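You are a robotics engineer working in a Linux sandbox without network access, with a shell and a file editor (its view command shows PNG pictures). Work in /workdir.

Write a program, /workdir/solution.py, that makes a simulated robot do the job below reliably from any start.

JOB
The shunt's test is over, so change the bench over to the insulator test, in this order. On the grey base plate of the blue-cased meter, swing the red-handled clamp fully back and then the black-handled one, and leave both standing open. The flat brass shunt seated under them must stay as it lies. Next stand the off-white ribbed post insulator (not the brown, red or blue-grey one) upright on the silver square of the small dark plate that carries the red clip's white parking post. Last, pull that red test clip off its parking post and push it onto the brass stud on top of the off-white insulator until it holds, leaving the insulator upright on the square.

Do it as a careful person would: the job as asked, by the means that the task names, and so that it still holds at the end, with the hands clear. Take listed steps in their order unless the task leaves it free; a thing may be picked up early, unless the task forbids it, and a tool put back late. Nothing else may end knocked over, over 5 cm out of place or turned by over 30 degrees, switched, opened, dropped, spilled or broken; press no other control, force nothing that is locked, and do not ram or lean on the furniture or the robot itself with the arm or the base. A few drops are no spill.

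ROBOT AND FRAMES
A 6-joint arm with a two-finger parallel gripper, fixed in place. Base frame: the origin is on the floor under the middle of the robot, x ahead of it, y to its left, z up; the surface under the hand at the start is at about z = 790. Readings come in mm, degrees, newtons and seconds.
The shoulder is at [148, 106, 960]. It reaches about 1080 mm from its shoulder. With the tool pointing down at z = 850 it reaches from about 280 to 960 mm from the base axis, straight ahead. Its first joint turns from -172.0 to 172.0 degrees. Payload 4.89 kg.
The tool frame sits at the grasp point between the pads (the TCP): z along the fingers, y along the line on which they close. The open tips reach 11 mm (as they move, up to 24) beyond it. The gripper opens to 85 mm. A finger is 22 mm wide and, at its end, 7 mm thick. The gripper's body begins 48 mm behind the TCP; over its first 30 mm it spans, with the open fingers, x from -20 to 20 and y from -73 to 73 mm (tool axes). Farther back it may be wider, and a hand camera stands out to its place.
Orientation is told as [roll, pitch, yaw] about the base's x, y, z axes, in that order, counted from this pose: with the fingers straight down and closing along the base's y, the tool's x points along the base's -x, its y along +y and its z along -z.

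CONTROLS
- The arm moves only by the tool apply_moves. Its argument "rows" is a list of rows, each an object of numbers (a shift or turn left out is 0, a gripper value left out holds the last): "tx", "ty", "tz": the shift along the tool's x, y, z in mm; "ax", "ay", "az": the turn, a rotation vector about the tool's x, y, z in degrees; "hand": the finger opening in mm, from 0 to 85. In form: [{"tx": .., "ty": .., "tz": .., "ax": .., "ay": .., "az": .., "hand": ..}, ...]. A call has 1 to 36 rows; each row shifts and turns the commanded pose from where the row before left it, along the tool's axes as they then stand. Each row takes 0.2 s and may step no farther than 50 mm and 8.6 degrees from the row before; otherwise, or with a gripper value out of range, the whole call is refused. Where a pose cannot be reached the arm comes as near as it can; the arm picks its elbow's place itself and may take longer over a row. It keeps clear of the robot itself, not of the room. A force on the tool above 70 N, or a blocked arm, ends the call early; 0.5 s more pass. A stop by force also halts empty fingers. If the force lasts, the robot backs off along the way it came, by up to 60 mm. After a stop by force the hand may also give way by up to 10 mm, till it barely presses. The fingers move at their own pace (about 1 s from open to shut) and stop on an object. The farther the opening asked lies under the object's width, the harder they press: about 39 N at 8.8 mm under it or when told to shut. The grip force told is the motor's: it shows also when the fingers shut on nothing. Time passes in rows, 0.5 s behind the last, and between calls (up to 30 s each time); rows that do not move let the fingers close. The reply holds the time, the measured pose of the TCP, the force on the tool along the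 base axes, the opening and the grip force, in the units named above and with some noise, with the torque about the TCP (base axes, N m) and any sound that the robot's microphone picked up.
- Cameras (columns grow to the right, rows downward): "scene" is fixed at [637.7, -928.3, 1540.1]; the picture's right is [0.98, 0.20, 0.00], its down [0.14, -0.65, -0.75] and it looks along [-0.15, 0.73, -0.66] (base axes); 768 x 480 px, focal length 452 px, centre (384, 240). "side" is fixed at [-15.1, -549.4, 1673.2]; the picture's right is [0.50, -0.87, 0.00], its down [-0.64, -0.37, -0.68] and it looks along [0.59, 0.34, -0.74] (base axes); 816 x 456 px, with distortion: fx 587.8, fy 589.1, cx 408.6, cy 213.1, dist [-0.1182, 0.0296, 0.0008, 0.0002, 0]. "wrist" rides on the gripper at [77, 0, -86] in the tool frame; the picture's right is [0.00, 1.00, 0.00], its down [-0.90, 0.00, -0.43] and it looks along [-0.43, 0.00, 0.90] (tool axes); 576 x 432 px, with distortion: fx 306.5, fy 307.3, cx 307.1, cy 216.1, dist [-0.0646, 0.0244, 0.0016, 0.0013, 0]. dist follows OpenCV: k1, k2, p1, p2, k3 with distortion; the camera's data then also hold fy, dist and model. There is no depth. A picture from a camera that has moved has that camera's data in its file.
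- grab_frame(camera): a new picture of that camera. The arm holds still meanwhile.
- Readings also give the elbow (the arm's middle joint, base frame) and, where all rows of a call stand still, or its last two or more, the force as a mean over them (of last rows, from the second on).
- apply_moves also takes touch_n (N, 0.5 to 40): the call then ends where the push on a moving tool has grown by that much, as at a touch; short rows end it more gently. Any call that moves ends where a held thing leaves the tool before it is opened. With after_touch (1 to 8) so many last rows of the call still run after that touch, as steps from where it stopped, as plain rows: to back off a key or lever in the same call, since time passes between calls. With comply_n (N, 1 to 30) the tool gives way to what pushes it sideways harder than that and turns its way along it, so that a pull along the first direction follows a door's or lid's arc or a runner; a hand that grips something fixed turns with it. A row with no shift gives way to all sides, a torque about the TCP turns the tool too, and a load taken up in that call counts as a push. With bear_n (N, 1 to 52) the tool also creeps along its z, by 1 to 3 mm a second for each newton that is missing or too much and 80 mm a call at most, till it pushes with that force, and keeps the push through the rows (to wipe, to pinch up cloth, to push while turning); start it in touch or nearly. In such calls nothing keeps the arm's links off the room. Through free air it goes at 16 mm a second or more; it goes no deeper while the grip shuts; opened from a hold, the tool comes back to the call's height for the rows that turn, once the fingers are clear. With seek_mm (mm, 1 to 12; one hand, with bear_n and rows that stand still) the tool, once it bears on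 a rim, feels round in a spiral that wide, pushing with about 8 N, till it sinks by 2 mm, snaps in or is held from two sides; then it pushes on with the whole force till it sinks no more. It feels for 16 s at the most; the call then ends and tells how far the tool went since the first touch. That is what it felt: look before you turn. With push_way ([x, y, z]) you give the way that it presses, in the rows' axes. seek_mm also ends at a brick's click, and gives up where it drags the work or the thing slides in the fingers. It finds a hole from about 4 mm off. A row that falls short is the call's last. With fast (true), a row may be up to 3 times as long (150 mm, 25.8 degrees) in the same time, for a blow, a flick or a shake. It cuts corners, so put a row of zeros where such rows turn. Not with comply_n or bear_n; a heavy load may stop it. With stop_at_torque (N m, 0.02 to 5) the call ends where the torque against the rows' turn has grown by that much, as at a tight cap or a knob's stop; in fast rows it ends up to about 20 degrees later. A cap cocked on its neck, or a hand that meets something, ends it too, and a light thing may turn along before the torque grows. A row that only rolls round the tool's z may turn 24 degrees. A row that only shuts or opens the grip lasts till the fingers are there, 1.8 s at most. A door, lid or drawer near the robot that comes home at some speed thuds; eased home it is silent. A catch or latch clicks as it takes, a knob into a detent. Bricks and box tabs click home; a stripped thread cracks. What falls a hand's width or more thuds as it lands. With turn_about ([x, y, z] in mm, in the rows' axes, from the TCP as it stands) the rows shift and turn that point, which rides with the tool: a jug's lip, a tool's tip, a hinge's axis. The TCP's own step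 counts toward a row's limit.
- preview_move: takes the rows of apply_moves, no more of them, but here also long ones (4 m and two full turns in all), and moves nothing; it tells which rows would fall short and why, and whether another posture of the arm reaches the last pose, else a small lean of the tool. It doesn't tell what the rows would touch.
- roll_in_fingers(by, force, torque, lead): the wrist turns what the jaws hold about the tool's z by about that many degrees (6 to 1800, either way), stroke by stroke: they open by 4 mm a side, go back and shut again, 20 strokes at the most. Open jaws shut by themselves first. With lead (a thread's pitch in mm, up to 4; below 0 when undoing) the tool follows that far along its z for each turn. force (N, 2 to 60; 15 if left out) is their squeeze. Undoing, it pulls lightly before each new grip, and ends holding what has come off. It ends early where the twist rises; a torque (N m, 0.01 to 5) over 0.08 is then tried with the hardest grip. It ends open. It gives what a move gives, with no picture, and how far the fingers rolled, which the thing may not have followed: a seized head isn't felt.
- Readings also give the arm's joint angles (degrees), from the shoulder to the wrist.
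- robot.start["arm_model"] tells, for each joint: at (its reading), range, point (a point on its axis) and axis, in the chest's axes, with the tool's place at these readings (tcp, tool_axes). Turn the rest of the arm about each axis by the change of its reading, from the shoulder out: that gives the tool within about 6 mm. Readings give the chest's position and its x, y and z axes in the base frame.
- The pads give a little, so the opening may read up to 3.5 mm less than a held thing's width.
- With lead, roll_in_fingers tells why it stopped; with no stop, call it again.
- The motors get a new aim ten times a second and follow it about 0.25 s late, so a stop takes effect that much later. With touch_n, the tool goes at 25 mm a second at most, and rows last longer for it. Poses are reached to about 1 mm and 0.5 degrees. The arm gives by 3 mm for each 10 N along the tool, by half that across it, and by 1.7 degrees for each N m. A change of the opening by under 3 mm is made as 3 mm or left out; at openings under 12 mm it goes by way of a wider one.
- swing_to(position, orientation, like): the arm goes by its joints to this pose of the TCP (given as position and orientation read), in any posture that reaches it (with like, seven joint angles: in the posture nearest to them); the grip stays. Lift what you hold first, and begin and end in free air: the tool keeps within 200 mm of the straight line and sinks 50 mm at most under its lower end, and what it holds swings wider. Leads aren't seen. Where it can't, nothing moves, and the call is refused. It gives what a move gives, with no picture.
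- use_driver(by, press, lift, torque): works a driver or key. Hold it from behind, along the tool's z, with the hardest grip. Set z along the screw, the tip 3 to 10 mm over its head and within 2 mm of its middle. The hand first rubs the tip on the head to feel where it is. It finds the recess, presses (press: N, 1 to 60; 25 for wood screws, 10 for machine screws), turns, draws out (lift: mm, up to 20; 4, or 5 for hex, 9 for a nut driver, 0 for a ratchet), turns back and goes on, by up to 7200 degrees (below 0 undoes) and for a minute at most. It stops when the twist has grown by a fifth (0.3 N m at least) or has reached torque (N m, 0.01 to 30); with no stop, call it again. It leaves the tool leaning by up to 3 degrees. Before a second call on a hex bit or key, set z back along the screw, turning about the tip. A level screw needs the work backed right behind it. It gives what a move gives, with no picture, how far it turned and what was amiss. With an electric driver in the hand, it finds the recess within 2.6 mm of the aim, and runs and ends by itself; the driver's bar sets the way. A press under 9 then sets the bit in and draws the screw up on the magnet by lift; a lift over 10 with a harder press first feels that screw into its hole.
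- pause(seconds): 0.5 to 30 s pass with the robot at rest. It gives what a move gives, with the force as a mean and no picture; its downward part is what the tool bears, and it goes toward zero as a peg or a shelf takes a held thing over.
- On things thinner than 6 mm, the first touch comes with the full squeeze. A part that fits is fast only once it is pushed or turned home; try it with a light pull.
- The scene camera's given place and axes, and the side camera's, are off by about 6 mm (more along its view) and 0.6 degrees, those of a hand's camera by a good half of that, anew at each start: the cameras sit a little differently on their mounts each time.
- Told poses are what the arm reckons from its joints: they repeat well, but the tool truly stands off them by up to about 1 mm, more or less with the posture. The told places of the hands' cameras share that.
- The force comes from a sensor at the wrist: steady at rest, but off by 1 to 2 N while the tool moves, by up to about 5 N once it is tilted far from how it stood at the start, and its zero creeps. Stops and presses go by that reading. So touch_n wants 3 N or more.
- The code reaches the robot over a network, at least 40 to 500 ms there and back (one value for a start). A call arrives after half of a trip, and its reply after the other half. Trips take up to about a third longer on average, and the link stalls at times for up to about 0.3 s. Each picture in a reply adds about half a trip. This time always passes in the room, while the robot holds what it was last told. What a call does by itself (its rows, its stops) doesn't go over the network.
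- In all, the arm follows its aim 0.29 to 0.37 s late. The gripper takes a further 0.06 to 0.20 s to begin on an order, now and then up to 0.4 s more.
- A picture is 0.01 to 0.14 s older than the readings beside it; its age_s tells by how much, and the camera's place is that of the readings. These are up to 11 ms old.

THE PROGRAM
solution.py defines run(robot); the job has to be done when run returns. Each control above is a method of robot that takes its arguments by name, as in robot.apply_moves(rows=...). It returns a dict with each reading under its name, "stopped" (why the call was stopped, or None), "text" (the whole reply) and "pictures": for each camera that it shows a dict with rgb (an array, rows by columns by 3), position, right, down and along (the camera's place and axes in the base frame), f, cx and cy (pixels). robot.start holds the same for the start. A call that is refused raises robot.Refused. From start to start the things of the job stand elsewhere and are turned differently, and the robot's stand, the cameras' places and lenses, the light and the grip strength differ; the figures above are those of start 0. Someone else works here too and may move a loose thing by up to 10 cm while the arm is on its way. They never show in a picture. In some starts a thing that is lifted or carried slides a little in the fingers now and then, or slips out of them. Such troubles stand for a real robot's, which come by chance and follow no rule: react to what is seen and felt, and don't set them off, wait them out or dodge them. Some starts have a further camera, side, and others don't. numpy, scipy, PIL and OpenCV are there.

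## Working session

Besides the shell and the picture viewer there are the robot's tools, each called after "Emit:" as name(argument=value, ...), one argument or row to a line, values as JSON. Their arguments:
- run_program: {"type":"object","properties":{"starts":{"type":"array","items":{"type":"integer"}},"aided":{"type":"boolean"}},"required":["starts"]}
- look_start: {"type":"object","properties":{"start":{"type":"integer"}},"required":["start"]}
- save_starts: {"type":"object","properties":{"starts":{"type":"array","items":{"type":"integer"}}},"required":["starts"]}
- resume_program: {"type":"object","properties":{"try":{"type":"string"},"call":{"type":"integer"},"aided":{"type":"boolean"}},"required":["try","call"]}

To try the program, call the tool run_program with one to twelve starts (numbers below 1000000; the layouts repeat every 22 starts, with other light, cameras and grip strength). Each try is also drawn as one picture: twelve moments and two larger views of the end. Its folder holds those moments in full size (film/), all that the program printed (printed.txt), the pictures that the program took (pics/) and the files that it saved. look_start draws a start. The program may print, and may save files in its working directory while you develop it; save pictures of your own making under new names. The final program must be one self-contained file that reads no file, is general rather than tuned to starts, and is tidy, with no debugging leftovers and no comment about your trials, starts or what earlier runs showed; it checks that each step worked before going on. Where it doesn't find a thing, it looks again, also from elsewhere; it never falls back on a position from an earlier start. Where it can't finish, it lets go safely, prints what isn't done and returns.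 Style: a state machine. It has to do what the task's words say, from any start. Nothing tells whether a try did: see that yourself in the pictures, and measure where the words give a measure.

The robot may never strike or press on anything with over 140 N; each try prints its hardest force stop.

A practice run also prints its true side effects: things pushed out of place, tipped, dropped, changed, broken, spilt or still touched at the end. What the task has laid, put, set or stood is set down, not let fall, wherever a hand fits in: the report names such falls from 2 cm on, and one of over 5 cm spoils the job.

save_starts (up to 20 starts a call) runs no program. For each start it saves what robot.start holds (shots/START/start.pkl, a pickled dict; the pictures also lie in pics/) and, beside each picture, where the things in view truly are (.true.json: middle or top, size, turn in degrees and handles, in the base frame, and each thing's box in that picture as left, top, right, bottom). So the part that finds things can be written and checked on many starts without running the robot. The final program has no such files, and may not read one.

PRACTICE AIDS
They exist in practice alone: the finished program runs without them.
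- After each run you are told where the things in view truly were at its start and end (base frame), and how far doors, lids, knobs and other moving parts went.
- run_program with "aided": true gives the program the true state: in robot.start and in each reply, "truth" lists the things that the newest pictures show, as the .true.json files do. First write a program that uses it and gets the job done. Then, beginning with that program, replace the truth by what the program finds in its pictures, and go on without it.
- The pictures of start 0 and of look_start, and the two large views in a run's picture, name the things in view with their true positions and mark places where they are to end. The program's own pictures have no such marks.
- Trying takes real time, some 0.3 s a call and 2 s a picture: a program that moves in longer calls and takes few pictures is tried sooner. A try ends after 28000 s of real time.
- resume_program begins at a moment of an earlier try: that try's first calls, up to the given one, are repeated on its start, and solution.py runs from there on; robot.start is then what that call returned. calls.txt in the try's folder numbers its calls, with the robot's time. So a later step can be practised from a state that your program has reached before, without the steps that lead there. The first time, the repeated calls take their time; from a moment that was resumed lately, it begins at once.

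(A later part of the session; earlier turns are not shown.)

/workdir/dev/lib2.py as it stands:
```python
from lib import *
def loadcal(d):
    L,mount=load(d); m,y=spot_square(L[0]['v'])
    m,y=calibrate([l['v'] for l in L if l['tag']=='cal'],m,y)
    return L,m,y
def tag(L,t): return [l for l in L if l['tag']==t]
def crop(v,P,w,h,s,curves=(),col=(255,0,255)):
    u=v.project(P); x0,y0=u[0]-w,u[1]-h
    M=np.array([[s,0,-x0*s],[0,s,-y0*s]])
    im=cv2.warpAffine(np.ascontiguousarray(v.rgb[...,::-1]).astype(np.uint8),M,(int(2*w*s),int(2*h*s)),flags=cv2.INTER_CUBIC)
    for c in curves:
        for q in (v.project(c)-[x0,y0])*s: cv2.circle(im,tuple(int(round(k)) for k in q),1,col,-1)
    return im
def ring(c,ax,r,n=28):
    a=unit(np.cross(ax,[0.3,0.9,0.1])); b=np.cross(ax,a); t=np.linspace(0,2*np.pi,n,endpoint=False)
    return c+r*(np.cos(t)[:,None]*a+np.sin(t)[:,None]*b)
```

View /workdir/runs/008_start0/film.png

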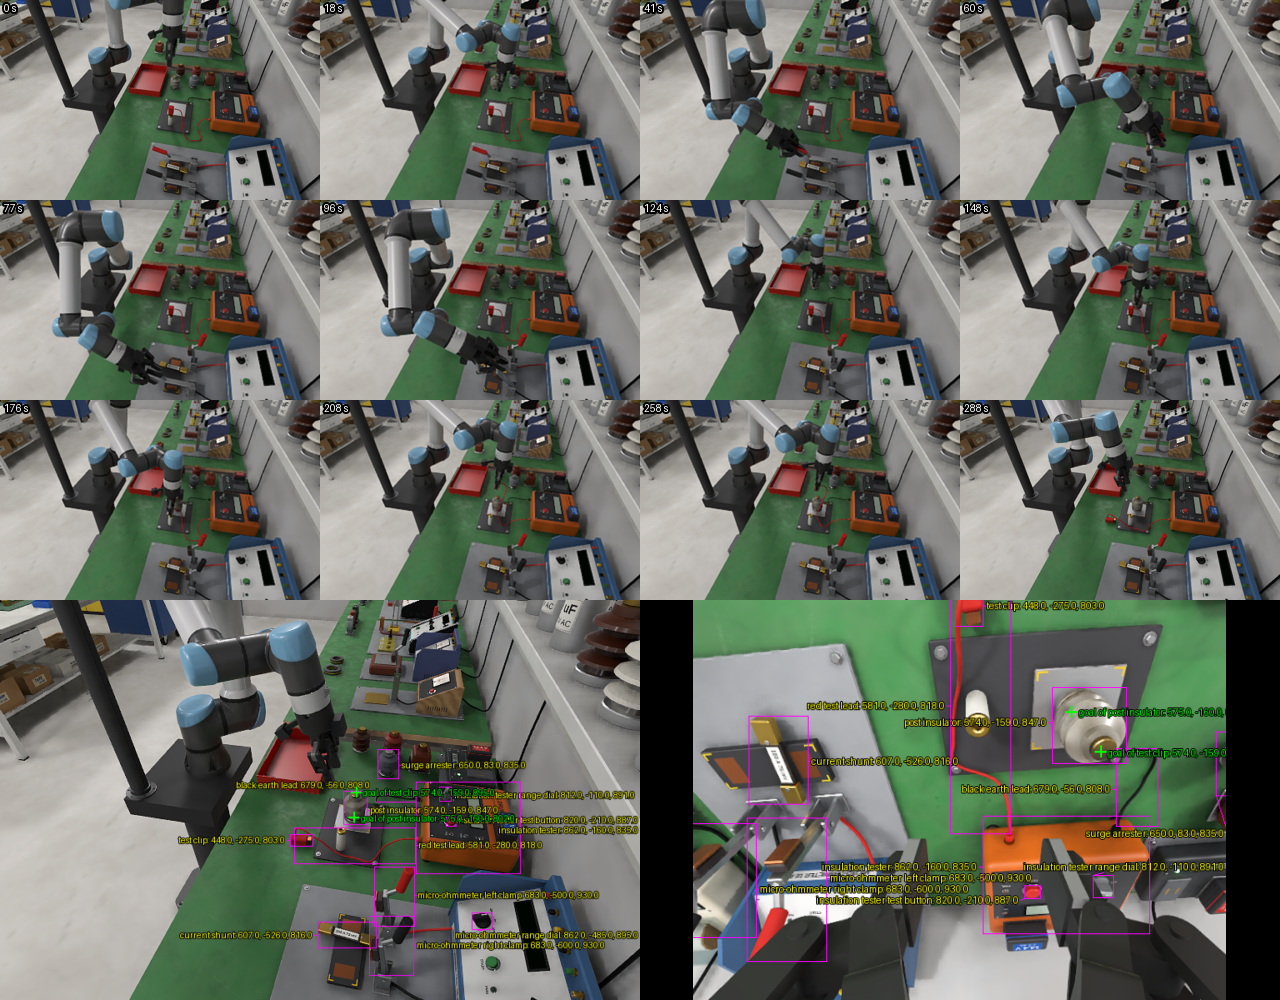

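```bash
cd /workdir && ls . src dev runs && cat src/a_head.py src/b_view.py src/b_view2.py src/c_square.py src/d_outline.py
```

```text
.:
dev
pics
runs
shots
solution.py
src
start0

dev:
base.py
build.sh
cal.pkl
cam.py
collector.py
lib.py
lib2.py
m_scene0.png
m_scene1.png
m_wrist0.png
m_wrist1.png
mont.py
pics.py
src_v1
sum.sh
t1.py
t10.py
t11.py
t2.py
t3.py
t4.py
t5.py
t6.py
t7.py
t8.py
t9.py
tab.py
v.png
v1.png
viewlog.py
z.py

runs:
003_start0
004_start0
005_start20
006_start0
006_start13
006_start4
007_start1
007_start10
007_start12
007_start14
007_start16
007_start2
007_start3
007_start5
007_start7
007_start8
008_start0
008_start2
008_start4
009_start0
009_start41
009_start42
009_start43
009_start44
009_start45
009_start46
009_start47
010_start2

src:
a_head.py
b_view.py
b_view2.py
c_square.py
d_outline.py
e_things.py
f_room.py
g_arm.py
h_job.py
"""Change the test bench over from the shunt test to the insulator test.

A state machine: find the silver square and calibrate the hand camera on it, swing
the red and then the black clamp open, stand the off-white insulator on the square,
and move the red clip from its parking post to the insulator's stud.  Every step is
checked by sight or by feel.  Lengths are in mm, angles in degrees, forces in N.
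"""
import itertools
import math
from collections import Counter
from enum import Enum, auto
from typing import NamedTuple

import cv2
import numpy as np
from scipy.optimize import least_squares
from scipy.spatial.transform import Rotation

BENCH_Z = 790.0                 # rough height of the bench, refined from the square
UP = np.array([0.0, 0.0, 1.0])

# The hand.
TOOL_DOWN = np.diag([-1.0, 1.0, -1.0])
CAMERA_AT = np.array([77.0, 0.0, -86.0])
CAMERA_ALONG = np.array([-0.431, 0.0, 0.902])
CAMERA_DOWN = np.array([-0.902, 0.0, -0.431])
WIDE_OPEN = 85.0

# The silver square, with the yellow angle marks in its corners.
SQUARE_HALF = 50.0
SQUARE_RISE = 12.0              # its top over the bench
MARK_CORNER, MARK_ARM, MARK_WIDTH = 49.0, 13.0, 3.0


class Trouble(Exception):
    """A step cannot be finished."""


def unit(vector):
    return vector / np.linalg.norm(vector)


def heading(yaw):
    """The level unit vector at this angle from the base's x."""
    return np.array([math.cos(math.radians(yaw)), math.sin(math.radians(yaw)), 0.0])


def bearing(vector):
    return math.degrees(math.atan2(vector[1], vector[0]))


def spin(axis, angle):
    """The matrix that turns about a unit axis."""
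    return Rotation.from_rotvec(np.asarray(axis) * math.radians(angle)).as_matrix()


def angle_between(a, b):
    return math.degrees(math.acos(np.clip(unit(a) @ unit(b), -1.0, 1.0)))


def tool_axes(pitch=0.0, yaw=0.0, roll=0.0):
    """The tool's axes, as columns; a pitch below 0 points the fingers ahead."""
    return Rotation.from_euler("xyz", [roll, pitch, yaw], degrees=True).as_matrix() @ TOOL_DOWN


def at_height(point, z):
    return np.array([point[0], point[1], z])


def level_distance(a, b):
    return math.hypot(a[0] - b[0], a[1] - b[1])


# ---------------------------------------------------------------- pictures

class View:
    """A picture of the hand camera.  `mount` is the shared correction of the camera's
    told pose: a rotation vector (radians) and a shift, both in the camera's axes."""

    def __init__(self, picture, mount):
        self.rgb = np.asarray(picture["rgb"], np.float32)
        self.light = float(np.median(self.rgb.mean(-1))) + 1
        self.mount = mount
        self.told_place = np.array(picture["position"], float)
        u, _, v = np.linalg.svd(np.array([picture[k] for k in ("right", "down", "along")], float))
        self.told_axes = u @ v
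        self.focal = np.array([picture["f"], picture.get("fy", picture["f"])], float)
        self.centre = np.array([picture["cx"], picture["cy"]], float)
        self.lens = np.array(picture.get("dist", np.zeros(5)), float)

    def pose(self, mount=None):
        mount = self.mount if mount is None else mount
        return (self.told_place + mount[3:] @ self.told_axes,
                Rotation.from_rotvec(mount[:3]).as_matrix() @ self.told_axes)

    def project(self, points, mount=None):
        """The pixels of these points; far outside the picture for those not in front."""
        place, axes = self.pose(mount)
        q = (np.asarray(points, float) - place) @ axes.T
        depth = np.maximum(q[..., 2], 1e-3)
        x, y = np.clip(q[..., 0] / depth, -3, 3), np.clip(q[..., 1] / depth, -3, 3)
        k1, k2, p1, p2, k3 = self.lens
        r2 = np.minimum(x * x + y * y, 2.5)
        radial = 1 + r2 * (k1 + r2 * (k2 + r2 * k3))
        bent = np.stack([x * radial + 2 * p1 * x * y + p2 * (r2 + 2 * x * x),
                         y * radial + 2 * p2 * x * y + p1 * (r2 + 2 * y * y)], -1)
        return bent * self.focal + self.centre

    def on_plane(self, pixel, z):
        """Where the ray of a pixel meets the level plane at height z."""
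        place, axes = self.pose()
        matrix = np.array([[self.focal[0], 0, self.centre[0]], [0, self.focal[1], self.centre[1]], [0, 0, 1]])
        x, y = cv2.undistortPoints(np.array([[pixel]], float), matrix, self.lens)[0, 0]
        ray = np.array([x, y, 1.0]) @ axes
        return place + ray * (z - place[2]) / min(ray[2], -1e-3)

    def inside(self, pixels):
        rows, columns = self.rgb.shape[:2]
        return ((pixels[..., 0] >= 0) & (pixels[..., 0] <= columns - 1)
                & (pixels[..., 1] >= 0) & (pixels[..., 1] <= rows - 1))

    def plan(self, image, middle, half, step, yaw=0.0):
        """The image as it falls on the level plane through `middle`, seen from above,
        and the place of each of its cells."""
        ticks = np.arange(-half, half + step / 2, step)
        places = (middle + ticks[:, None, None] * heading(yaw) + ticks[None, :, None] * heading(yaw + 90))
        return sample(image, self.project(places)), places


def sample(image, pixels):
    """The image at an array (rows, columns, 2) of pixels; 0 outside it."""
    pixels = pixels.astype(np.float32)
    return cv2.remap(image, pixels[..., 0], pixels[..., 1], cv2.INTER_LINEAR)


def blur(image, sigma):
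    return cv2.GaussianBlur(np.asarray(image, np.float32), (0, 0), sigma)


def ramp(value, low, high):
    """0 at `low`, 1 at `high`, straight in between."""
    return np.clip((value - low) / (high - low), 0.0, 1.0).astype(np.float32)


def peaks(score, places, least, apart, most):
    """The places of the best local maxima of a score map, with their scores."""
    score = score.copy()
    found = []
    while len(found) < most and score.max() > least:
        best = np.unravel_index(np.argmax(score), score.shape)
        found.append((places[best], float(score[best])))
        score[np.linalg.norm(places - places[best], axis=-1) < apart] = -np.inf
    return found



# ---------------------------------------------------------------- colours

def redness(rgb):
    return rgb @ np.float32([1, -2, 1])


def red_hue(rgb):
    """Redness that holds up in shadow."""
    return 250 * np.maximum(rgb[..., 0] - 1.6 * rgb[..., 1], 0) / (rgb[..., 0] + 30)


def darkness(rgb):
    return -rgb.mean(-1)


def brassiness(rgb):
    return rgb @ np.float32([1, 0, -1.5])


def paleness(rgb):
    return 2 * rgb.min(-1) - rgb.max(-1)


def is_red(view):
    rgb = view.rgb
    return ramp((rgb[..., 0] - rgb[..., 1:].max(-1)) / (rgb[..., 0] + 10), 0.45, 0.6)


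def is_black(view):
    return ramp(view.rgb.max(-1) / view.light, 0.7, 0.5)


def is_green(view):
    rgb = blur(view.rgb, 0.8)
    return ramp((rgb[..., 1] - rgb[..., ::2].max(-1)) / (rgb[..., 1] + 10), 0.1, 0.2)


def is_off_white(view, silver):
    """Light, nearly colourless, and warmer than the colour `silver`."""
    rgb = blur(view.rgb, 0.8) * (silver.mean() / silver)
    light = rgb.mean(-1) + 4
    warmth = (rgb[..., 0] - rgb[..., 2]) / light
    greenness = (rgb[..., 1] - rgb[..., ::2].mean(-1)) / light
    return (ramp(light / view.light, 0.6, 0.8) * ramp(warmth, 0.02, 0.07) * ramp(warmth, 0.42, 0.3)
            * ramp(abs(greenness), 0.16, 0.1))

# ---------------------------------------------------------------- the silver square

def mark_places(middle, yaw):
    """The outer corners of the four yellow marks."""
    return np.array([middle + MARK_CORNER * math.sqrt(2) * heading(yaw + 45 + 90 * k) for k in range(4)])


def find_marks(view, middle, yaw, slack):
    """The pixels of those marks that show within `slack` of where they are expected."""
    step, half = 0.5, 12.0
    ticks = np.arange(-half, half + step / 2, step) - MARK_ARM / 2
    inward = [ramp(ticks, step / 2, -step / 2) * ramp(ticks, -size - step / 2, -size + step / 2)
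              for size in (MARK_ARM, MARK_WIDTH)]
    template = blur(np.maximum(np.outer(inward[0], inward[1]), np.outer(inward[1], inward[0])), 2.0)
    yellow = np.minimum(view.rgb[..., 0], view.rgb[..., 1]) - view.rgb[..., 2]
    found = {}
    for k, corner in enumerate(mark_places(middle, yaw)):
        turn = yaw + 90 * k
        out = heading(turn) + heading(turn + 90)
        patch, _ = view.plan(yellow, corner - out * MARK_ARM / 2, half + slack, step, turn)
        match = cv2.matchTemplate(patch, template, cv2.TM_CCOEFF_NORMED)
        i, j = np.unravel_index(np.argmax(match), match.shape)
        if match[i, j] < 0.7 or min(i, j) == 0 or max(i, j) == len(match) - 1:
            continue
        shift = [(index + (a - c) / (2 * (a - 2 * b + c))) * step - slack
                 for index, (a, b, c) in ((i, match[i - 1:i + 2, j]), (j, match[i, j - 1:j + 2]))]
        found[k] = view.project(corner + shift[0] * heading(turn) + shift[1] * heading(turn + 90))
    return found


def spot_square(view):
    """The middle and turn of a bright square with yellow marks on a dark plate, or None."""
    step = 4.0
    z = BENCH_Z + SQUARE_RISE
    light = view.rgb.mean(-1) + 4
    colourful = (view.rgb.max(-1) - view.rgb.min(-1)) / light
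    features = np.dstack([np.log(light), np.minimum(colourful, 0.5), np.ones_like(light)])
    plan, places = view.plan(features, view.on_plane(view.centre, z), 520, step)
    ticks = np.arange(-96, 97, step)
    best = []
    for yaw in range(-45, 45, 5):
        c, s = heading(yaw)[:2]
        reach = np.maximum(abs(ticks[:, None] * c + ticks * s), abs(ticks * c - ticks[:, None] * s))
        inner, rim = (cv2.filter2D(plan, -1, (zone / zone.sum()).astype(np.float32))
                      for zone in (reach < SQUARE_HALF - 2, abs(reach - SQUARE_HALF - 10) < 8))
        score = np.minimum(inner[..., 0] - rim[..., 0], 1.2) - 3 * (inner[..., 1] + rim[..., 1])
        score[rim[..., 2] < 0.999] = -np.inf
        best += [(value, yaw, place) for place, value in peaks(score, places, -0.3, 80, 3)]
    for _, yaw, place in sorted(best, key=lambda entry: -entry[0])[:30]:
        marks = find_marks(view, place, yaw, 10)
        if len(marks) == 4:
            corners = np.array([view.on_plane(marks[k], z) for k in range(4)])
            return corners.mean(0), bearing(corners[0] + corners[3] - corners[1] - corners[2])
    return None


def calibrate(views, middle, yaw):
    """Fit the camera's mount and the square's pose to the marks in all views.
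    Sets the shared mount; returns the square's middle and turn, or None."""
    mount = views[0].mount
    spread = np.array([0.01] * 3 + [6.0] * 3)
    for slack in (16, 4):
        sightings = [(view, k, pixel) for view in views
                     for k, pixel in find_marks(view, middle, yaw, slack).items()]
        if len(sightings) < 14:
            return None

        def misses(x):
            corners = mark_places(x[6:9], x[9])
            return np.concatenate([view.project(corners[k], x[:6]) - pixel for view, k, pixel in sightings])

        fit = least_squares(lambda x: np.r_[misses(x), 0.4 * x[:6] / spread], np.r_[mount, middle, yaw],
                            x_scale=np.r_[spread, [5.0] * 3, 1.0], loss="soft_l1", f_scale=0.7)
        mount[:], middle, yaw = fit.x[:6], fit.x[6:9], fit.x[9]
    return (middle, yaw) if np.median(abs(misses(fit.x))) < 1.0 else None



def silver_colour(views, middle):
    """The square's colour as the hand camera renders it."""
    patches = [view.plan(view.rgb, middle, SQUARE_HALF / 2, 2.0)[0] for view in views]
    return np.median(np.reshape(patches, (-1, 3)), axis=0)


# ---------------------------------------------------------------- outlines of known shapes

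def round_body(profile):
    """Points on a round body about z, from pairs of height and radius."""
    return np.array([radius * heading(turn) + height * UP
                     for height, radius in profile for turn in range(0, 360, 15)])


def boxy_body(half_x, half_y, corner, profile):
    """Points on a box with rounded corners about z, from pairs of height and inset."""
    return np.array([((corner - inset) * heading(turn) + [half_x - corner, half_y - corner, height]) * [x, y, 1]
                     for height, inset in profile for turn in (0, 30, 60, 90) for x in (1, -1) for y in (1, -1)])


def find_edges(view, image, points, reach):
    """Look across the expected outline of a convex body for a fall in `image`.  Gives, for spots
    along the outline: their mix of the body's points, outward normal, edge pixel and weight."""
    count, step = 48, 0.5
    pixels = view.project(points)
    first = cv2.convexHull(pixels.astype(np.float32), returnPoints=False)[:, 0]
    second = np.roll(first, -1)
    sides = pixels[second] - pixels[first]
    lengths = np.linalg.norm(sides, axis=1) + 1e-9
    ends = np.cumsum(lengths)
    along = (np.arange(count) + 0.5) / count * ends[-1]
    side, each = np.searchsorted(ends, along), np.arange(count)
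    mix = np.zeros((count, len(points)))
    mix[each, first[side]] = (ends[side] - along) / lengths[side]
    mix[each, second[side]] += 1 - mix.sum(1)
    spots = view.project(mix @ points)
    normals = sides[side, ::-1] * [1, -1] / lengths[side, None]

    offsets = np.arange(-reach - 1, reach + 1 + step / 2, step)
    profile = sample(image, spots[:, None] + offsets[:, None] * normals[:, None])
    fall, offsets = profile[:, :-4] - profile[:, 4:], offsets[2:-2]
    best = 1 + np.argmax((fall * np.exp(-0.5 * (offsets / reach) ** 2))[:, 1:-1], axis=1)
    before, top, after = (fall[each, best + k] for k in (-1, 0, 1))
    bend = np.minimum(before - 2 * top + after, -1e-3)
    edges = spots + (offsets[best] + step * np.clip((before - after) / (2 * bend), -2, 2))[:, None] * normals
    seen = view.inside(spots - reach) & view.inside(spots + reach)
    return mix, normals, edges, seen * ramp(top / view.light, 0.04, 0.16)


def fit_outline(views, parts, place, start, spread, reach=8):
    """Fit a thing's pose to its edges in the views.  `parts` are pairs of a colour measure and
    a convex body; `place(x, body)` puts a body in the base frame; `start` and `spread` say what
    is expected of x.  Returns x and the share of the outline that was found."""
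    start, spread = np.array(start, float), np.array(spread, float)
    layers = [(view, blur(measure(view.rgb), 0.8), body) for view in views for measure, body in parts]
    x = start
    for span in (reach, reach, max(reach // 2, 3), 3, 3):
        found = [(view, body, *find_edges(view, image, place(x, body), span)) for view, image, body in layers]
        weights = np.concatenate([entry[-1] for entry in found])

        def misses(x):
            return np.concatenate([((view.project(place(x, mix @ body)) - edges) * normals).sum(1)
                                   for view, body, mix, normals, edges, _ in found])

        x = least_squares(lambda x: np.r_[weights * misses(x), (x - start) / spread], x, x_scale=spread,
                          loss="cauchy", f_scale=span / 3, max_nfev=12).x
    return x, float(np.mean((weights > 0.3) & (abs(misses(x)) < 1.5)))


class Sighting(NamedTuple):
    """A thing's place and axes, and the share of its outline that bears them out."""
    place: np.ndarray
    axes: np.ndarray
    share: float

    @property
    def tilt(self):
        return angle_between(self.axes[:, 2], UP)

    @property
    def yaw(self):
        return bearing(self.axes[:, 1]) - 90

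    def along(self, length):
        return self.place + length * self.axes[:, 2]


def fit_pose(views, parts, place, axes, shift, turn, reach=8):
    """Fit a rigid thing that is expected within `shift` of `place` and within `turn` of `axes`;
    both are given along its own axes."""
    def moved(x):
        return place + axes @ x[:3], axes @ Rotation.from_rotvec(np.radians(x[3:])).as_matrix()

    def put(x, body):
        new_place, new_axes = moved(x)
        return new_place + body @ new_axes.T

    x, share = fit_outline(views, parts, put, np.zeros(6), np.maximum(np.r_[shift, turn], 0.02), reach)
    return Sighting(*moved(x), share)
```

```bash
cd /workdir && cat src/e_things.py src/f_room.py src/g_arm.py
```

```text
# ---------------------------------------------------------------- the clamps

HANDLE = round_body([(-30, 9), (30, 9)])
HANDLE_SLOPE = 17.0             # of a shut clamp's handle, rising to its free end
HANDLE_HEIGHT = 91.0            # of its middle over the bench
HANDLE_TO_PIVOT = np.array([147.0, 0.0, -37.0])
CLAMP_SPACING = 100.0
CLAMP_OPEN = 80.0


class Clamp:
    """A toggle clamp; `middle` is that of its handle when shut, `yaw` the way to its pivot."""

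    def __init__(self, name, measure, middle, yaw):
        self.name, self.parts, self.middle, self.yaw = name, [(measure, HANDLE)], middle, yaw
        self.angle = 0.0

    def swung(self, angle, points):
        """Where points of the shut lever are at this angle."""
        pivot = self.middle + spin(UP, self.yaw) @ HANDLE_TO_PIVOT
        return pivot + (points - pivot) @ spin(heading(self.yaw + 90), angle).T

    def handle_axes(self):
        return spin(UP, self.yaw) @ spin([0, 1, 0], HANDLE_SLOPE - 90)

    def grip_pose(self, angle, end, pitch):
        """The hand on the handle at this angle, in a stroke that ends at `end` with this pitch."""
        return self.swung(angle, self.middle), tool_axes(pitch - end + angle, self.yaw)

    def locate(self, views):
        """Refine the shut handle's pose; tells whether the views bear it out."""
        handle = fit_pose(views, self.parts, self.middle, self.handle_axes(), [8, 8, 8], [5, 0.3, 0], 12)
        self.middle, self.yaw = handle.place, bearing(-handle.axes[:, 2])
        return handle.share > 0.7

    def measure_angle(self, view):
        """Read the lever's angle from a view; tells whether its handle showed."""
        def put(x, body):
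            return self.swung(x[0], self.middle + body @ self.handle_axes().T) + x[1:]

        fits = [fit_outline([view], self.parts, put, [angle, 0, 0, 0], [8, 0.3, 0.8, 0.3])
                for angle in np.arange(CLAMP_OPEN, -1, -8)]
        x, share = max(fits, key=lambda fit: fit[1])
        if share > 0.55:
            self.angle = x[0]
        return share > 0.55


def spot_clamps(view, bench):
    """The red and the black clamp, from a pair of such bars side by side; or None."""
    step = 2.5
    bars = np.dstack([is_red(view), is_black(view)])
    flank, spacing = round(18 / step), round(CLAMP_SPACING / step)
    pairs = []
    for yaw in range(-48, 49, 6):
        plan, places = view.plan(bars, view.on_plane(view.centre, bench + HANDLE_HEIGHT), 300, step, yaw)
        bar = cv2.blur(plan, (round(12 / step), round(48 / step)))
        lone = bar - (np.roll(bar, flank, 1) + np.roll(bar, -flank, 1)) / 2
        for side in (1, -1):
            score = np.maximum(lone[..., 0], 0) * np.roll(lone[..., 1], -side * spacing, 1)
            pairs += [(value, yaw, side, red) for red, value in peaks(score, places, 0.3, 50, 2)]
    for _, yaw, side, red in sorted(pairs, key=lambda pair: -pair[0])[:12]:
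        black = red + side * CLAMP_SPACING * heading(yaw + 90)
        clamps = [Clamp("red", redness, red, yaw), Clamp("black", darkness, black, yaw)]
        if all(clamp.locate([view]) for clamp in clamps):
            return clamps
    return None


# ---------------------------------------------------------------- the insulator

STUD = [(brassiness, round_body([(84, 12), (89, 12), (90, 11)]))]
SHEDS = [(paleness, round_body([(6, 26), (21, 30), (66, 30), (84, 18)]))]
INSULATOR_HEIGHT, INSULATOR_RADIUS = 90.0, 30.0


def ring_mean(plan, step, inner, outer):
    """The mean of a plan over a ring round each of its cells."""
    ticks = step * np.arange(-math.ceil(outer / step), math.ceil(outer / step) + 1)
    radius = np.hypot(ticks[:, None], ticks)
    ring = ((radius >= inner) & (radius <= outer)).astype(np.float32)
    return cv2.filter2D(plan, -1, ring / ring.sum(), borderType=cv2.BORDER_CONSTANT)


def spot_insulator(view, floor, silver):
    """The off-white insulator with its brass stud, upright at about this height; or None."""
    step = 2.0
    pale = is_off_white(view, silver)
    balanced = view.rgb * (silver.mean() / silver)
    brass = ramp((balanced[..., 0] - balanced[..., 2]) / (balanced[..., 0] + 10), 0.1, 0.3) * (1 - pale)
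    middle = view.on_plane(view.centre, floor)
    top, places = view.plan(np.dstack([pale, brass]), at_height(middle, floor + 87), 400, step)
    shed, _ = view.plan(pale, at_height(middle, floor + 66), 400, step)
    score = ring_mean(shed, step, 19, 27) * ring_mean(top[..., 0], step, 14, 18) * ring_mean(top[..., 1], step, 0, 10)
    for place, _ in peaks(score, places, 0.33, 40, 4):
        insulator = fit_pose([view], STUD, at_height(place, floor), np.eye(3), [8, 8, 0], [0, 0, 0], 6)
        if insulator.share > 0.7:
            return insulator
    return None


# ---------------------------------------------------------------- the clip

BOOT = [(redness, boxy_body(12.8, 10.8, 5, [(15, 0.4), (20, 0), (54.5, 0), (57.7, 1.4), (59, 4.5)]))]
SHADED_BOOT = [(red_hue, BOOT[0][1])]
POST_HEIGHT = 64.0              # of the parking post over the square


def spot_clip(views, middle, half):
    """The red clip, upright within `half` of `middle` with its foot at that height; or None."""
    step = 2.0
    score = 1.0
    for view in views:
        plan, places = view.plan(is_red(view), middle + 40 * UP, half, step)
        score = score * ring_mean(plan, step, 0, 11) * (1 - ring_mean(plan, step, 28, 36))
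    found = [fit_pose(views, BOOT, place - 40 * UP, spin(UP, yaw), [8, 8, 4], [3, 3, 30])
             for place, _ in peaks(score, places, 0.55 ** len(views), 30, 3) for yaw in (0, 60, -60)]
    return max((thing for thing in found if thing.share > 0.6), key=lambda thing: thing.share, default=None)


# ---------------------------------------------------------------- room on the bench

class Room:
    """How far each place near a thing is from anything else that stands on the bench.
    A place is free if some view shows the green bench behind it, or if it is by the square."""
    STEP, HALF = 3.0, 420.0

    def __init__(self, views, thing, radius, square):
        self.middle = at_height(thing, square[2] + 8)
        plans = [view.plan(is_green(view), self.middle, self.HALF, self.STEP) for view in views]
        places = plans[0][1][..., :2]
        free = ((np.max([plan for plan, _ in plans], axis=0) > 0.5)
                | (np.linalg.norm(places - thing[:2], axis=-1) < radius)
                | (abs(places - square[:2]).max(-1) < 2 * SQUARE_HALF - 5))
        free = cv2.morphologyEx(free.astype(np.uint8), cv2.MORPH_CLOSE, np.ones((5, 5), np.uint8))
        self.clearances = self.STEP * cv2.distanceTransform(free, cv2.DIST_L2, 5)

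    def clearance(self, points):
        """The least clearance of these points."""
        cells = (np.reshape(points, (-1, 3))[:, 1::-1] - self.middle[1::-1] + self.HALF) / self.STEP
        return float(sample(self.clearances, cells[None]).min())

    def grip_yaw(self, spread):
        """The hand's turn that leaves most room for fingers this far to either side of the thing."""
        def merit(yaw):
            fingers = [self.middle + side * spread * heading(yaw + 90) for side in (1, -1)]
            return min(self.clearance(fingers), 32) - abs(yaw) / 15

        return max(range(-80, 81, 5), key=merit)

    def route(self, goal, width):
        """The corners of the shortest way to `goal` that is free to this width; or None."""
        goal = at_height(goal, self.middle[2])
        corners = [(self.middle + goal) / 2] + [self.middle + reach * heading(yaw)
                                                for reach in (40, 80, 130) for yaw in range(0, 360, 15)]
        ways = [corner for corner in corners if self.clearance(
            [np.linspace(self.middle, corner, 40), np.linspace(corner, goal, 40)]) > width / 2]
        if not ways:
            return None
        return [min(ways, key=lambda way: level_distance(self.middle, way) + level_distance(way, goal)), goal]


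# ---------------------------------------------------------------- the arm

class Arm:
    """The arm, led by poses of the TCP in the base frame, with its hand and hand camera."""

    def __init__(self, robot):
        self.robot = robot
        self.mount = np.zeros(6)
        self.snapped = False
        self.note(robot.start)
        self.aim = (self.place, self.axes)

    def note(self, reply):
        roll, pitch, yaw = reply["orientation"]
        self.place, self.axes = np.array(reply["position"], float), tool_axes(pitch, yaw, roll)
        self.force = np.array(reply["wrist_force"], float)
        self.gap, self.stopped = reply["finger_gap"], reply["stopped"]
        self.snapped |= any(line.startswith("heard") and "snap" in line for line in reply["text"].splitlines())

    def follow(self, poses, step, **options):
        """Lead the aim through these poses in rows of at most `step`; tells whether it got through."""
        rows, aims = [], []
        place, axes = self.aim
        for goal, goal_axes in poses:
            turn = Rotation.from_matrix(axes.T @ goal_axes).as_rotvec()
            count = max(1, math.ceil(np.linalg.norm(goal - place) / step),
                        math.ceil(math.degrees(np.linalg.norm(turn)) / 8))
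            shift, turn = (goal - place) / count, turn / count
            for _ in range(count):
                values = np.r_[axes.T @ shift, np.degrees(turn)].tolist()
                rows.append(dict(zip(("tx", "ty", "tz", "ax", "ay", "az"), values)))
                place, axes = place + shift, axes @ Rotation.from_rotvec(turn).as_matrix()
                aims.append((place, axes))
        for first in range(0, len(rows), 36):
            self.note(self.robot.apply_moves(rows=rows[first:first + 36], **options))
            if self.stopped:
                self.aim = (self.place, self.axes)
                return False
            self.aim = aims[first:first + 36][-1]
        return True

    def move(self, place, axes=None, step=40, **options):
        """Go straight from where the tool rests to a pose; tells whether it got there unstopped."""
        self.aim = (self.place, self.axes)
        goal = (place, self.axes if axes is None else axes)
        return self.follow([goal, goal], step, **options)

    def travel(self, place, axes=None, step=40):
        """A move through free air."""
        if not self.move(place, axes, step) and self.force @ self.force > 15 ** 2:
            raise Trouble(f"the arm was stopped on its way ({self.stopped})")

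    def rise(self, z):
        if self.place[2] < z:
            self.travel(at_height(self.place, z), step=20)

    def grip(self, opening):
        self.note(self.robot.apply_moves(rows=[{"hand": float(opening)}]))
        return self.gap

    def weigh(self):
        """The upward force on the tool at rest."""
        self.note(self.robot.pause(seconds=0.5))
        return self.force[2]

    def picture(self):
        return View(self.robot.grab_frame(camera="wrist")["pictures"]["wrist"], self.mount)

    def look(self, target, pitch, yaw, distance):
        """A view with `target` a little over its middle, clear of the fingers."""
        axes = tool_axes(pitch, yaw)
        self.travel(target - axes @ (CAMERA_AT + distance * unit(CAMERA_ALONG - 0.12 * CAMERA_DOWN)), axes)
        return self.picture()
```

```bash
cd /workdir && cat src/h_job.py; cat dev/build.sh; cat dev/pics.py
```

```text
# ---------------------------------------------------------------- the job

class State(Enum):
    FIND_SQUARE = auto()
    FIND_CLAMPS = auto()
    SWING_CLAMP = auto()
    CHECK_CLAMP = auto()
    FIND_INSULATOR = auto()
    GRIP_INSULATOR = auto()
    STAND_INSULATOR = auto()
    CHECK_INSULATOR = auto()
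    FIND_CLIP = auto()
    PULL_CLIP = auto()
    SEAT_CLIP = auto()
    CHECK_CLIP = auto()
    DONE = auto()


MOST_VISITS = 8

# Stances of the camera: pitch and yaw of the hand, and distance from the target.
SQUARE_STANCES = [(0, 0, 370), (-15, 75, 300), (-25, 0, 300), (-15, -75, 300), (5, 0, 275)]
CLAMP_STANCES = [(0, 0, 230), (-10, -40, 220), (-25, 20, 220)]
CLIP_STANCES = [(-20, -30, 190), (0, 30, 180)]

# A clamp is swung in strokes that turn the hand with it: the lever's angle and the hand's pitch at their ends.
STROKES = [(27, -26), (54, -31), (78, -36)]

INSULATOR_GRIP_HEIGHT = 50.0    # over its foot
CLIP_GRIP_HEIGHT = 40.0
CLIP_OPENING = 50.0
HARDEST_PUSH = 54.0


class Job:
    """One method for each state; each returns the state that follows."""

    def __init__(self, robot):
        self.arm = Arm(robot)
        self.undone = ["open the red clamp", "open the black clamp",
                       "stand the insulator on the square", "put the clip on the insulator"]
        self.square = self.bench = self.silver = None
        self.clamps = []
        self.insulator = self.room = self.clip = self.post = self.clip_in_hand = None
        self.held = None

    def run(self):
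        state, visits = State.FIND_SQUARE, Counter()
        try:
            while state is not State.DONE:
                visits[state] += 1
                if visits[state] > MOST_VISITS:
                    raise Trouble(f"{state.name} did not work out in {MOST_VISITS} attempts")
                print(state.name, end=" ")
                state = getattr(self, state.name.lower())()
            print("Done: the bench is set up for the insulator test.")
        except (Trouble, self.arm.robot.Refused) as trouble:
            print(f"Stopped: {trouble}. Not done: {'; '.join(self.undone)}.")
            self.let_go()

    def tick_off(self, step):
        if step in self.undone:
            self.undone.remove(step)

    # ---- the square

    def find_square(self):
        arm = self.arm
        arm.grip(WIDE_OPEN)
        for x, y in itertools.product((580, 680, 480), (-60, 240, -360)):
            arm.mount[:] = 0
            found = spot_square(arm.look(np.array([x, y, BENCH_Z]), -5, 0, 460))
            if found is None:
                continue
            views = [arm.look(found[0], *stance) for stance in SQUARE_STANCES]
            found = calibrate(views, *found)
            if found is not None:
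                self.square, self.bench = found[0], found[0][2] - SQUARE_RISE
                self.silver = silver_colour(views, self.square)
                return State.FIND_CLAMPS
        raise Trouble("the silver square was not found")

    # ---- the clamps

    def find_clamps(self):
        arm = self.arm
        for x, y in itertools.product((-30, -130), (-380, -560, -230, 230, 400, 570)):
            arm.rise(self.bench + 230)
            spot = at_height(self.square + [x, y, 0], self.bench + HANDLE_HEIGHT)
            clamps = spot_clamps(arm.look(spot, 0, 0, 290), self.bench)
            if clamps is None:
                continue
            red, black = clamps
            views = [arm.look((red.middle + black.middle) / 2, pitch, yaw + red.yaw, distance)
                     for pitch, yaw, distance in CLAMP_STANCES]
            if (red.locate(views) and black.locate(views)
                    and abs(np.linalg.norm(red.middle - black.middle) - CLAMP_SPACING) < 6):
                self.clamps = clamps
                return State.SWING_CLAMP
        raise Trouble("the clamps were not found")

    def swing_clamp(self):
        arm, clamp = self.arm, self.clamps[0]
        strokes = [stroke for stroke in STROKES[:-1] if stroke[0] > clamp.angle + 3] + STROKES[-1:]
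        arm.grip(45)
        place, axes = clamp.grip_pose(clamp.angle, *strokes[0])
        arm.travel(place - 80 * axes[:, 2] + 50 * UP, axes)
        arm.travel(place - 50 * axes[:, 2])
        going = arm.move(place, axes, 15, touch_n=8)
        for stroke in strokes:
            if not (going and arm.follow([clamp.grip_pose(clamp.angle, *stroke)], 15) and 12 < arm.grip(0) < 24):
                break
            angles = np.linspace(clamp.angle, stroke[0], 12)[1:]
            going = arm.follow([clamp.grip_pose(angle, *stroke) for angle in angles], 15)
            clamp.angle = stroke[0]
            if going and stroke is STROKES[-1]:
                angles = np.arange(stroke[0] + 0.5, CLAMP_OPEN + 5, 0.5)
                arm.follow([clamp.grip_pose(angle, *stroke) for angle in angles], 15, touch_n=12)
            arm.grip(45)
        arm.grip(45)
        arm.travel(arm.place - 70 * arm.axes[:, 2], step=20)
        arm.travel(at_height(arm.place - 35 * heading(clamp.yaw), self.bench + 245), tool_axes(-30, clamp.yaw))
        return State.CHECK_CLAMP

    def check_clamp(self):
        arm, clamp = self.arm, self.clamps[0]
        seen = clamp.measure_angle(arm.picture())
        arm.travel(arm.place - 60 * heading(clamp.yaw))
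        halfway = clamp.swung(CLAMP_OPEN / 2, clamp.middle)
        if not (seen or any(clamp.measure_angle(arm.look(halfway, -25, clamp.yaw + yaw, 300)) for yaw in (0, 25, -25))):
            raise Trouble(f"the {clamp.name} handle was lost from sight")
        print(f"  the {clamp.name} clamp stands at {clamp.angle:.1f} degrees")
        if clamp.angle > CLAMP_OPEN - 2:
            self.tick_off(f"open the {clamp.name} clamp")
            self.clamps.pop(0)
        return State.SWING_CLAMP if self.clamps else State.FIND_INSULATOR

    # ---- the insulator

    def inspect_insulator(self, near, views=()):
        """Measure the insulator from close by, and the room round it; tells whether it stands there."""
        arm = self.arm
        for _ in range(3):
            above = arm.look(near + INSULATOR_HEIGHT * UP, 12, 0, 230)
            first = spot_insulator(above, near[2], self.silver)
            if first is None:
                return False
            aslant = arm.look(first.along(INSULATOR_HEIGHT), -8, 0, 190)
            second = spot_insulator(aslant, near[2], self.silver)
            near = (second or first).place
            found = fit_pose([above, aslant], STUD, first.place, np.eye(3), [4, 4, 8], [0, 0, 0], 12)
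            if second and found.share > 0.8 and -4 < found.place[2] - self.bench < SQUARE_RISE + 5:
                self.insulator = found
                self.room = Room([above, aslant, *views], found.place, INSULATOR_RADIUS + 8, self.square)
                return True
        return False

    def find_insulator(self):
        arm = self.arm
        arm.rise(self.bench + 200)
        arm.grip(WIDE_OPEN)
        for x, y in [(-10, 170), (-20, 0), (-20, 340), (-150, 170), (80, 170), (-150, -60), (-20, -170), (-150, 400)]:
            view = arm.look(at_height(self.square + [x, y, 0], self.bench), 0, 0, 370)
            seen = spot_insulator(view, self.bench, self.silver)
            if seen and self.inspect_insulator(seen.place, [view]):
                return State.GRIP_INSULATOR
        raise Trouble("the off-white insulator was not found standing")

    def grip_insulator(self):
        arm, foot = self.arm, self.insulator.place
        axes = tool_axes(0, self.room.grip_yaw(52))
        arm.travel(foot + (INSULATOR_HEIGHT + 35) * UP, axes)
        seen = fit_pose([arm.picture()], STUD, foot, np.eye(3), [6, 6, 0], [0, 0, 0])
        if seen.share < 0.75 or level_distance(seen.place, foot) > 3:
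            print("  the insulator is not where it was")
            return State.FIND_INSULATOR
        if not arm.move(foot + 75 * UP, axes, 10, touch_n=6):
            print("  the fingers touched something")
            return State.FIND_INSULATOR
        seen = fit_pose([arm.picture()], STUD, foot, np.eye(3), [6, 6, 0], [0, 0, 0])
        print("  DBG", round(seen.share, 2), seen.place - foot)
        if not (seen.share > 0.4 and level_distance(seen.place, foot) < 4
                and arm.move(foot + INSULATOR_GRIP_HEIGHT * UP, axes, 10, touch_n=6) and 54 < arm.grip(0) < 64):
            print("  the insulator is not between the fingers")
            arm.grip(WIDE_OPEN)
            return State.FIND_INSULATOR
        self.held = "insulator"
        return State.STAND_INSULATOR

    def stand_insulator(self):
        arm = self.arm
        route = self.room.route(self.square, 2 * INSULATOR_RADIUS + 12)
        z = self.bench + INSULATOR_GRIP_HEIGHT + (40 if route else INSULATOR_HEIGHT + 35)
        corner, goal = (at_height(place, z) for place in route or (arm.place, self.square))
        print("  DBG route", route and corner - self.square, round(bearing(arm.axes[:, 1]) - 90))
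        if (arm.move(at_height(arm.place, z), step=6) and arm.gap > 50
                and arm.follow([(corner, arm.axes), (goal, tool_axes()), (goal, tool_axes())], 12)):
            print("  DBG carried", arm.gap)
        else:
            print("  the insulator slipped")
        self.set_down()
        return State.CHECK_INSULATOR

    def set_down(self):
        """Lower the insulator till it stands, if it is still held, and draw the hand off it."""
        arm = self.arm
        if arm.gap > 25 and not arm.stopped:
            arm.move(at_height(arm.place, self.bench + INSULATOR_GRIP_HEIGHT - 4), step=3, touch_n=6)
        print("  DBG down", arm.place - self.square, arm.gap, bool(arm.stopped))
        arm.grip(WIDE_OPEN)
        self.held = None
        arm.rise(self.bench + 170)

    def on_square(self, foot):
        return level_distance(foot, self.square) < 14 and abs(foot[2] - self.square[2]) < 4

    def check_insulator(self):
        if not self.inspect_insulator(at_height(self.arm.place, self.square[2])):
            return State.FIND_INSULATOR
        print("  DBG", self.insulator.place - self.square)
        if not self.on_square(self.insulator.place):
            return State.GRIP_INSULATOR
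        self.tick_off("stand the insulator on the square")
        return State.FIND_CLIP

    # ---- the clip

    def find_clip(self):
        arm = self.arm
        level = self.square + POST_HEIGHT * UP
        for yaw in (0, 40, -40):
            views = [arm.look(level, pitch, yaw, 300) for pitch in (8, -15)]
            seen = spot_clip(views, level, 200)
            if seen is None:
                continue
            views = [arm.look(seen.along(CLIP_GRIP_HEIGHT), *stance) for stance in CLIP_STANCES]
            clip = spot_clip(views, seen.place, 24)
            if clip and clip.share > 0.7:
                self.clip = Sighting(clip.place, spin(UP, (clip.yaw + 90) % 180 - 90), clip.share)
                self.post = clip.place
                return State.PULL_CLIP
        raise Trouble("the red clip was not found on its post")

    def see_held_clip(self, view):
        """Note how the clip sits in the hand; tells whether it does."""
        arm = self.arm
        place, axes = arm.place + arm.axes @ self.clip_in_hand.place, arm.axes @ self.clip_in_hand.axes
        clip = max((fit_pose([view], SHADED_BOOT, place - slide * axes[:, 2], axes, [3, 0.5, 8], [0.5, 6, 0.5], 12)
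                    for slide in (0, 12, 24, -10)), key=lambda clip: clip.share)
        print("  DBG held", arm.axes.T @ (clip.place - arm.place), np.array([clip.tilt, 10 * clip.share]), arm.gap)
        if clip.share > 0.7:
            self.clip_in_hand = Sighting(arm.axes.T @ (clip.place - arm.place), arm.axes.T @ clip.axes, clip.share)
        return 17 < arm.gap < 25

    def hand_for_clip(self, foot):
        """The pose of the hand that holds the clip upright with its foot there."""
        axes = self.clip.axes @ self.clip_in_hand.axes.T
        return foot - axes @ self.clip_in_hand.place, axes

    def pull_clip(self):
        arm, clip = self.arm, self.clip
        self.clip_in_hand = Sighting(CLIP_GRIP_HEIGHT * UP, TOOL_DOWN, 1.0)
        arm.grip(CLIP_OPENING)
        arm.travel(*self.hand_for_clip(clip.along(55)))
        if arm.move(*self.hand_for_clip(clip.place), 10, touch_n=6) and 17 < arm.grip(0) < 25:
            self.held = "clip"
            if arm.move(*self.hand_for_clip(clip.along(60)), 4) and self.see_held_clip(arm.picture()):
                return State.SEAT_CLIP
        print("  the clip did not come along")
        self.release_clip()
        return State.FIND_CLIP

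    def release_clip(self):
        self.arm.grip(CLIP_OPENING)
        self.held = None
        self.arm.rise(self.bench + 210)

    def push_clip(self, seat):
        """Push the held clip down on a stud till it snaps on; tells whether it did."""
        arm = self.arm
        place, axes = self.hand_for_clip(seat)
        arm.travel(place + 8 * UP, axes, 6)
        free, arm.snapped = arm.weigh(), False
        if arm.move(place - 5 * UP, axes, 2, touch_n=4):
            return False
        print("  DBG touch", arm.place - place, arm.force)
        while not arm.snapped and arm.force[2] - free < HARDEST_PUSH and arm.place[2] > place[2] - 12:
            if not arm.follow([(arm.aim[0] - 2 * UP, axes)], 2):
                break
        print("  DBG push", arm.place - place, arm.force, arm.snapped)
        arm.follow([(at_height(arm.aim[0], arm.place[2]), axes)], 4)
        return arm.snapped

    def seat_clip(self):
        arm = self.arm
        stud = self.insulator.along(INSULATOR_HEIGHT)
        arm.travel(*self.hand_for_clip(stud + 35 * UP + 25 * self.clip.axes[:, 0]), 12)
        view = arm.picture()
        if not self.see_held_clip(view):
            print("  the clip slipped out")
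            self.release_clip()
            return State.FIND_CLIP
        seen = fit_pose([view], STUD, self.insulator.place, np.eye(3), [5, 5, 0], [0, 0, 0])
        print("  DBG stud", seen.place - self.insulator.place, round(seen.share, 2))
        if seen.share < 0.7:
            print("  the insulator is not where it was")
            self.park_clip()
            return State.FIND_INSULATOR
        self.insulator = seen
        arm.travel(*self.hand_for_clip(seen.along(INSULATOR_HEIGHT + 30)), 12)
        if not self.push_clip(seen.along(INSULATOR_HEIGHT)):
            print("  the clip did not snap on")
            arm.travel(arm.place + 30 * UP, step=6)
            return State.SEAT_CLIP
        self.release_clip()
        return State.CHECK_CLIP

    def park_clip(self):
        """Put the held clip back on its post."""
        self.arm.rise(self.square[2] + INSULATOR_HEIGHT + 75)
        self.arm.travel(*self.hand_for_clip(at_height(self.post, self.square[2] + INSULATOR_HEIGHT + 35)), 12)
        self.push_clip(self.post)
        self.release_clip()

    def check_clip(self):
        arm, stud = self.arm, self.insulator.along(INSULATOR_HEIGHT)
        views = [arm.look(stud + 20 * UP, pitch, yaw, distance + 30) for pitch, yaw, distance in CLIP_STANCES]
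        clip = fit_pose(views, BOOT, stud, self.clip.axes, [5, 5, 5], [5, 5, 10])
        print("  DBG", clip.place - stud, np.array([clip.tilt, 10 * clip.share]))
        if clip.share < 0.6 or np.linalg.norm(clip.place - stud) > 8:
            return State.FIND_CLIP
        self.tick_off("put the clip on the insulator")
        arm.travel(at_height(self.square - [80, 0, 0], self.bench + 300), tool_axes())
        return State.DONE

    # ---- giving up

    def let_go(self):
        """Put down what the hand holds, and draw it clear."""
        try:
            if self.held == "insulator":
                self.set_down()
            elif self.held == "clip":
                self.park_clip()
            self.arm.grip(max(self.arm.gap, CLIP_OPENING))
            self.arm.move(self.arm.place - 60 * self.arm.axes[:, 2], step=10, touch_n=10)
        except (Trouble, self.arm.robot.Refused) as trouble:
            print(f"The hand could not be drawn clear: {trouble}.")


def run(robot):
    Job(robot).run()
#!/bin/sh
cd /workdir; LC_ALL=C; cat $(ls src/*.py | LC_ALL=C sort) > solution.py
[ "$1" = dbg ] && echo 'np.set_printoptions(precision=1, suppress=True, legacy="1.25")' >> solution.py
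python3 -c "import solution" && wc -l solution.py
from lib2 import *
def rload(d,cal=True):
    """views of a run; tool pose derived from the camera's told pose"""
    mount=np.zeros(6); V={}
    for f in sorted(glob.glob(d+'/pics/*_wrist.json')):
        p=json.load(open(f)); p['rgb']=cv2.imread(f[:-5]+'.png')[...,::-1]
        v=View(p,mount); C=np.array([[0,1,0],unit(CAMERA_DOWN),unit(CAMERA_ALONG)])
        v.R=v.told_axes.T@C; v.p=v.told_place-v.R@CAMERA_AT
        V[int(os.path.basename(f)[:-11])]=v
    if not cal: return V
    k=sorted(V); m,y=spot_square(V[k[1]]); m,y=calibrate([V[i] for i in k[2:7]],m,y)
    return V,m,silver_colour([V[i] for i in k[2:7]],m)
if __name__=='__main__':
    ims=[]
    for a in sys.argv[3:]:
        d,idx=a.split(':'); V=rload('runs/'+d,False); k=sorted(V)
        if not idx: print(d,k); continue
        for i in map(int,idx.split(',')):
            im=np.ascontiguousarray(V[i if i>=0 else k[i]].rgb[...,::-1]).astype(np.uint8)
            im=cv2.resize(im,None,fx=float(sys.argv[1]),fy=float(sys.argv[1]),interpolation=cv2.INTER_AREA); cv2.putText(im,f'{d} {i if i>=0 else k[i]}',(4,16),0,.5,(0,255,255),1); ims.append(im)
    if ims: cv2.imwrite('dev/v.png',mont(ims,int(sys.argv[2])))
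```

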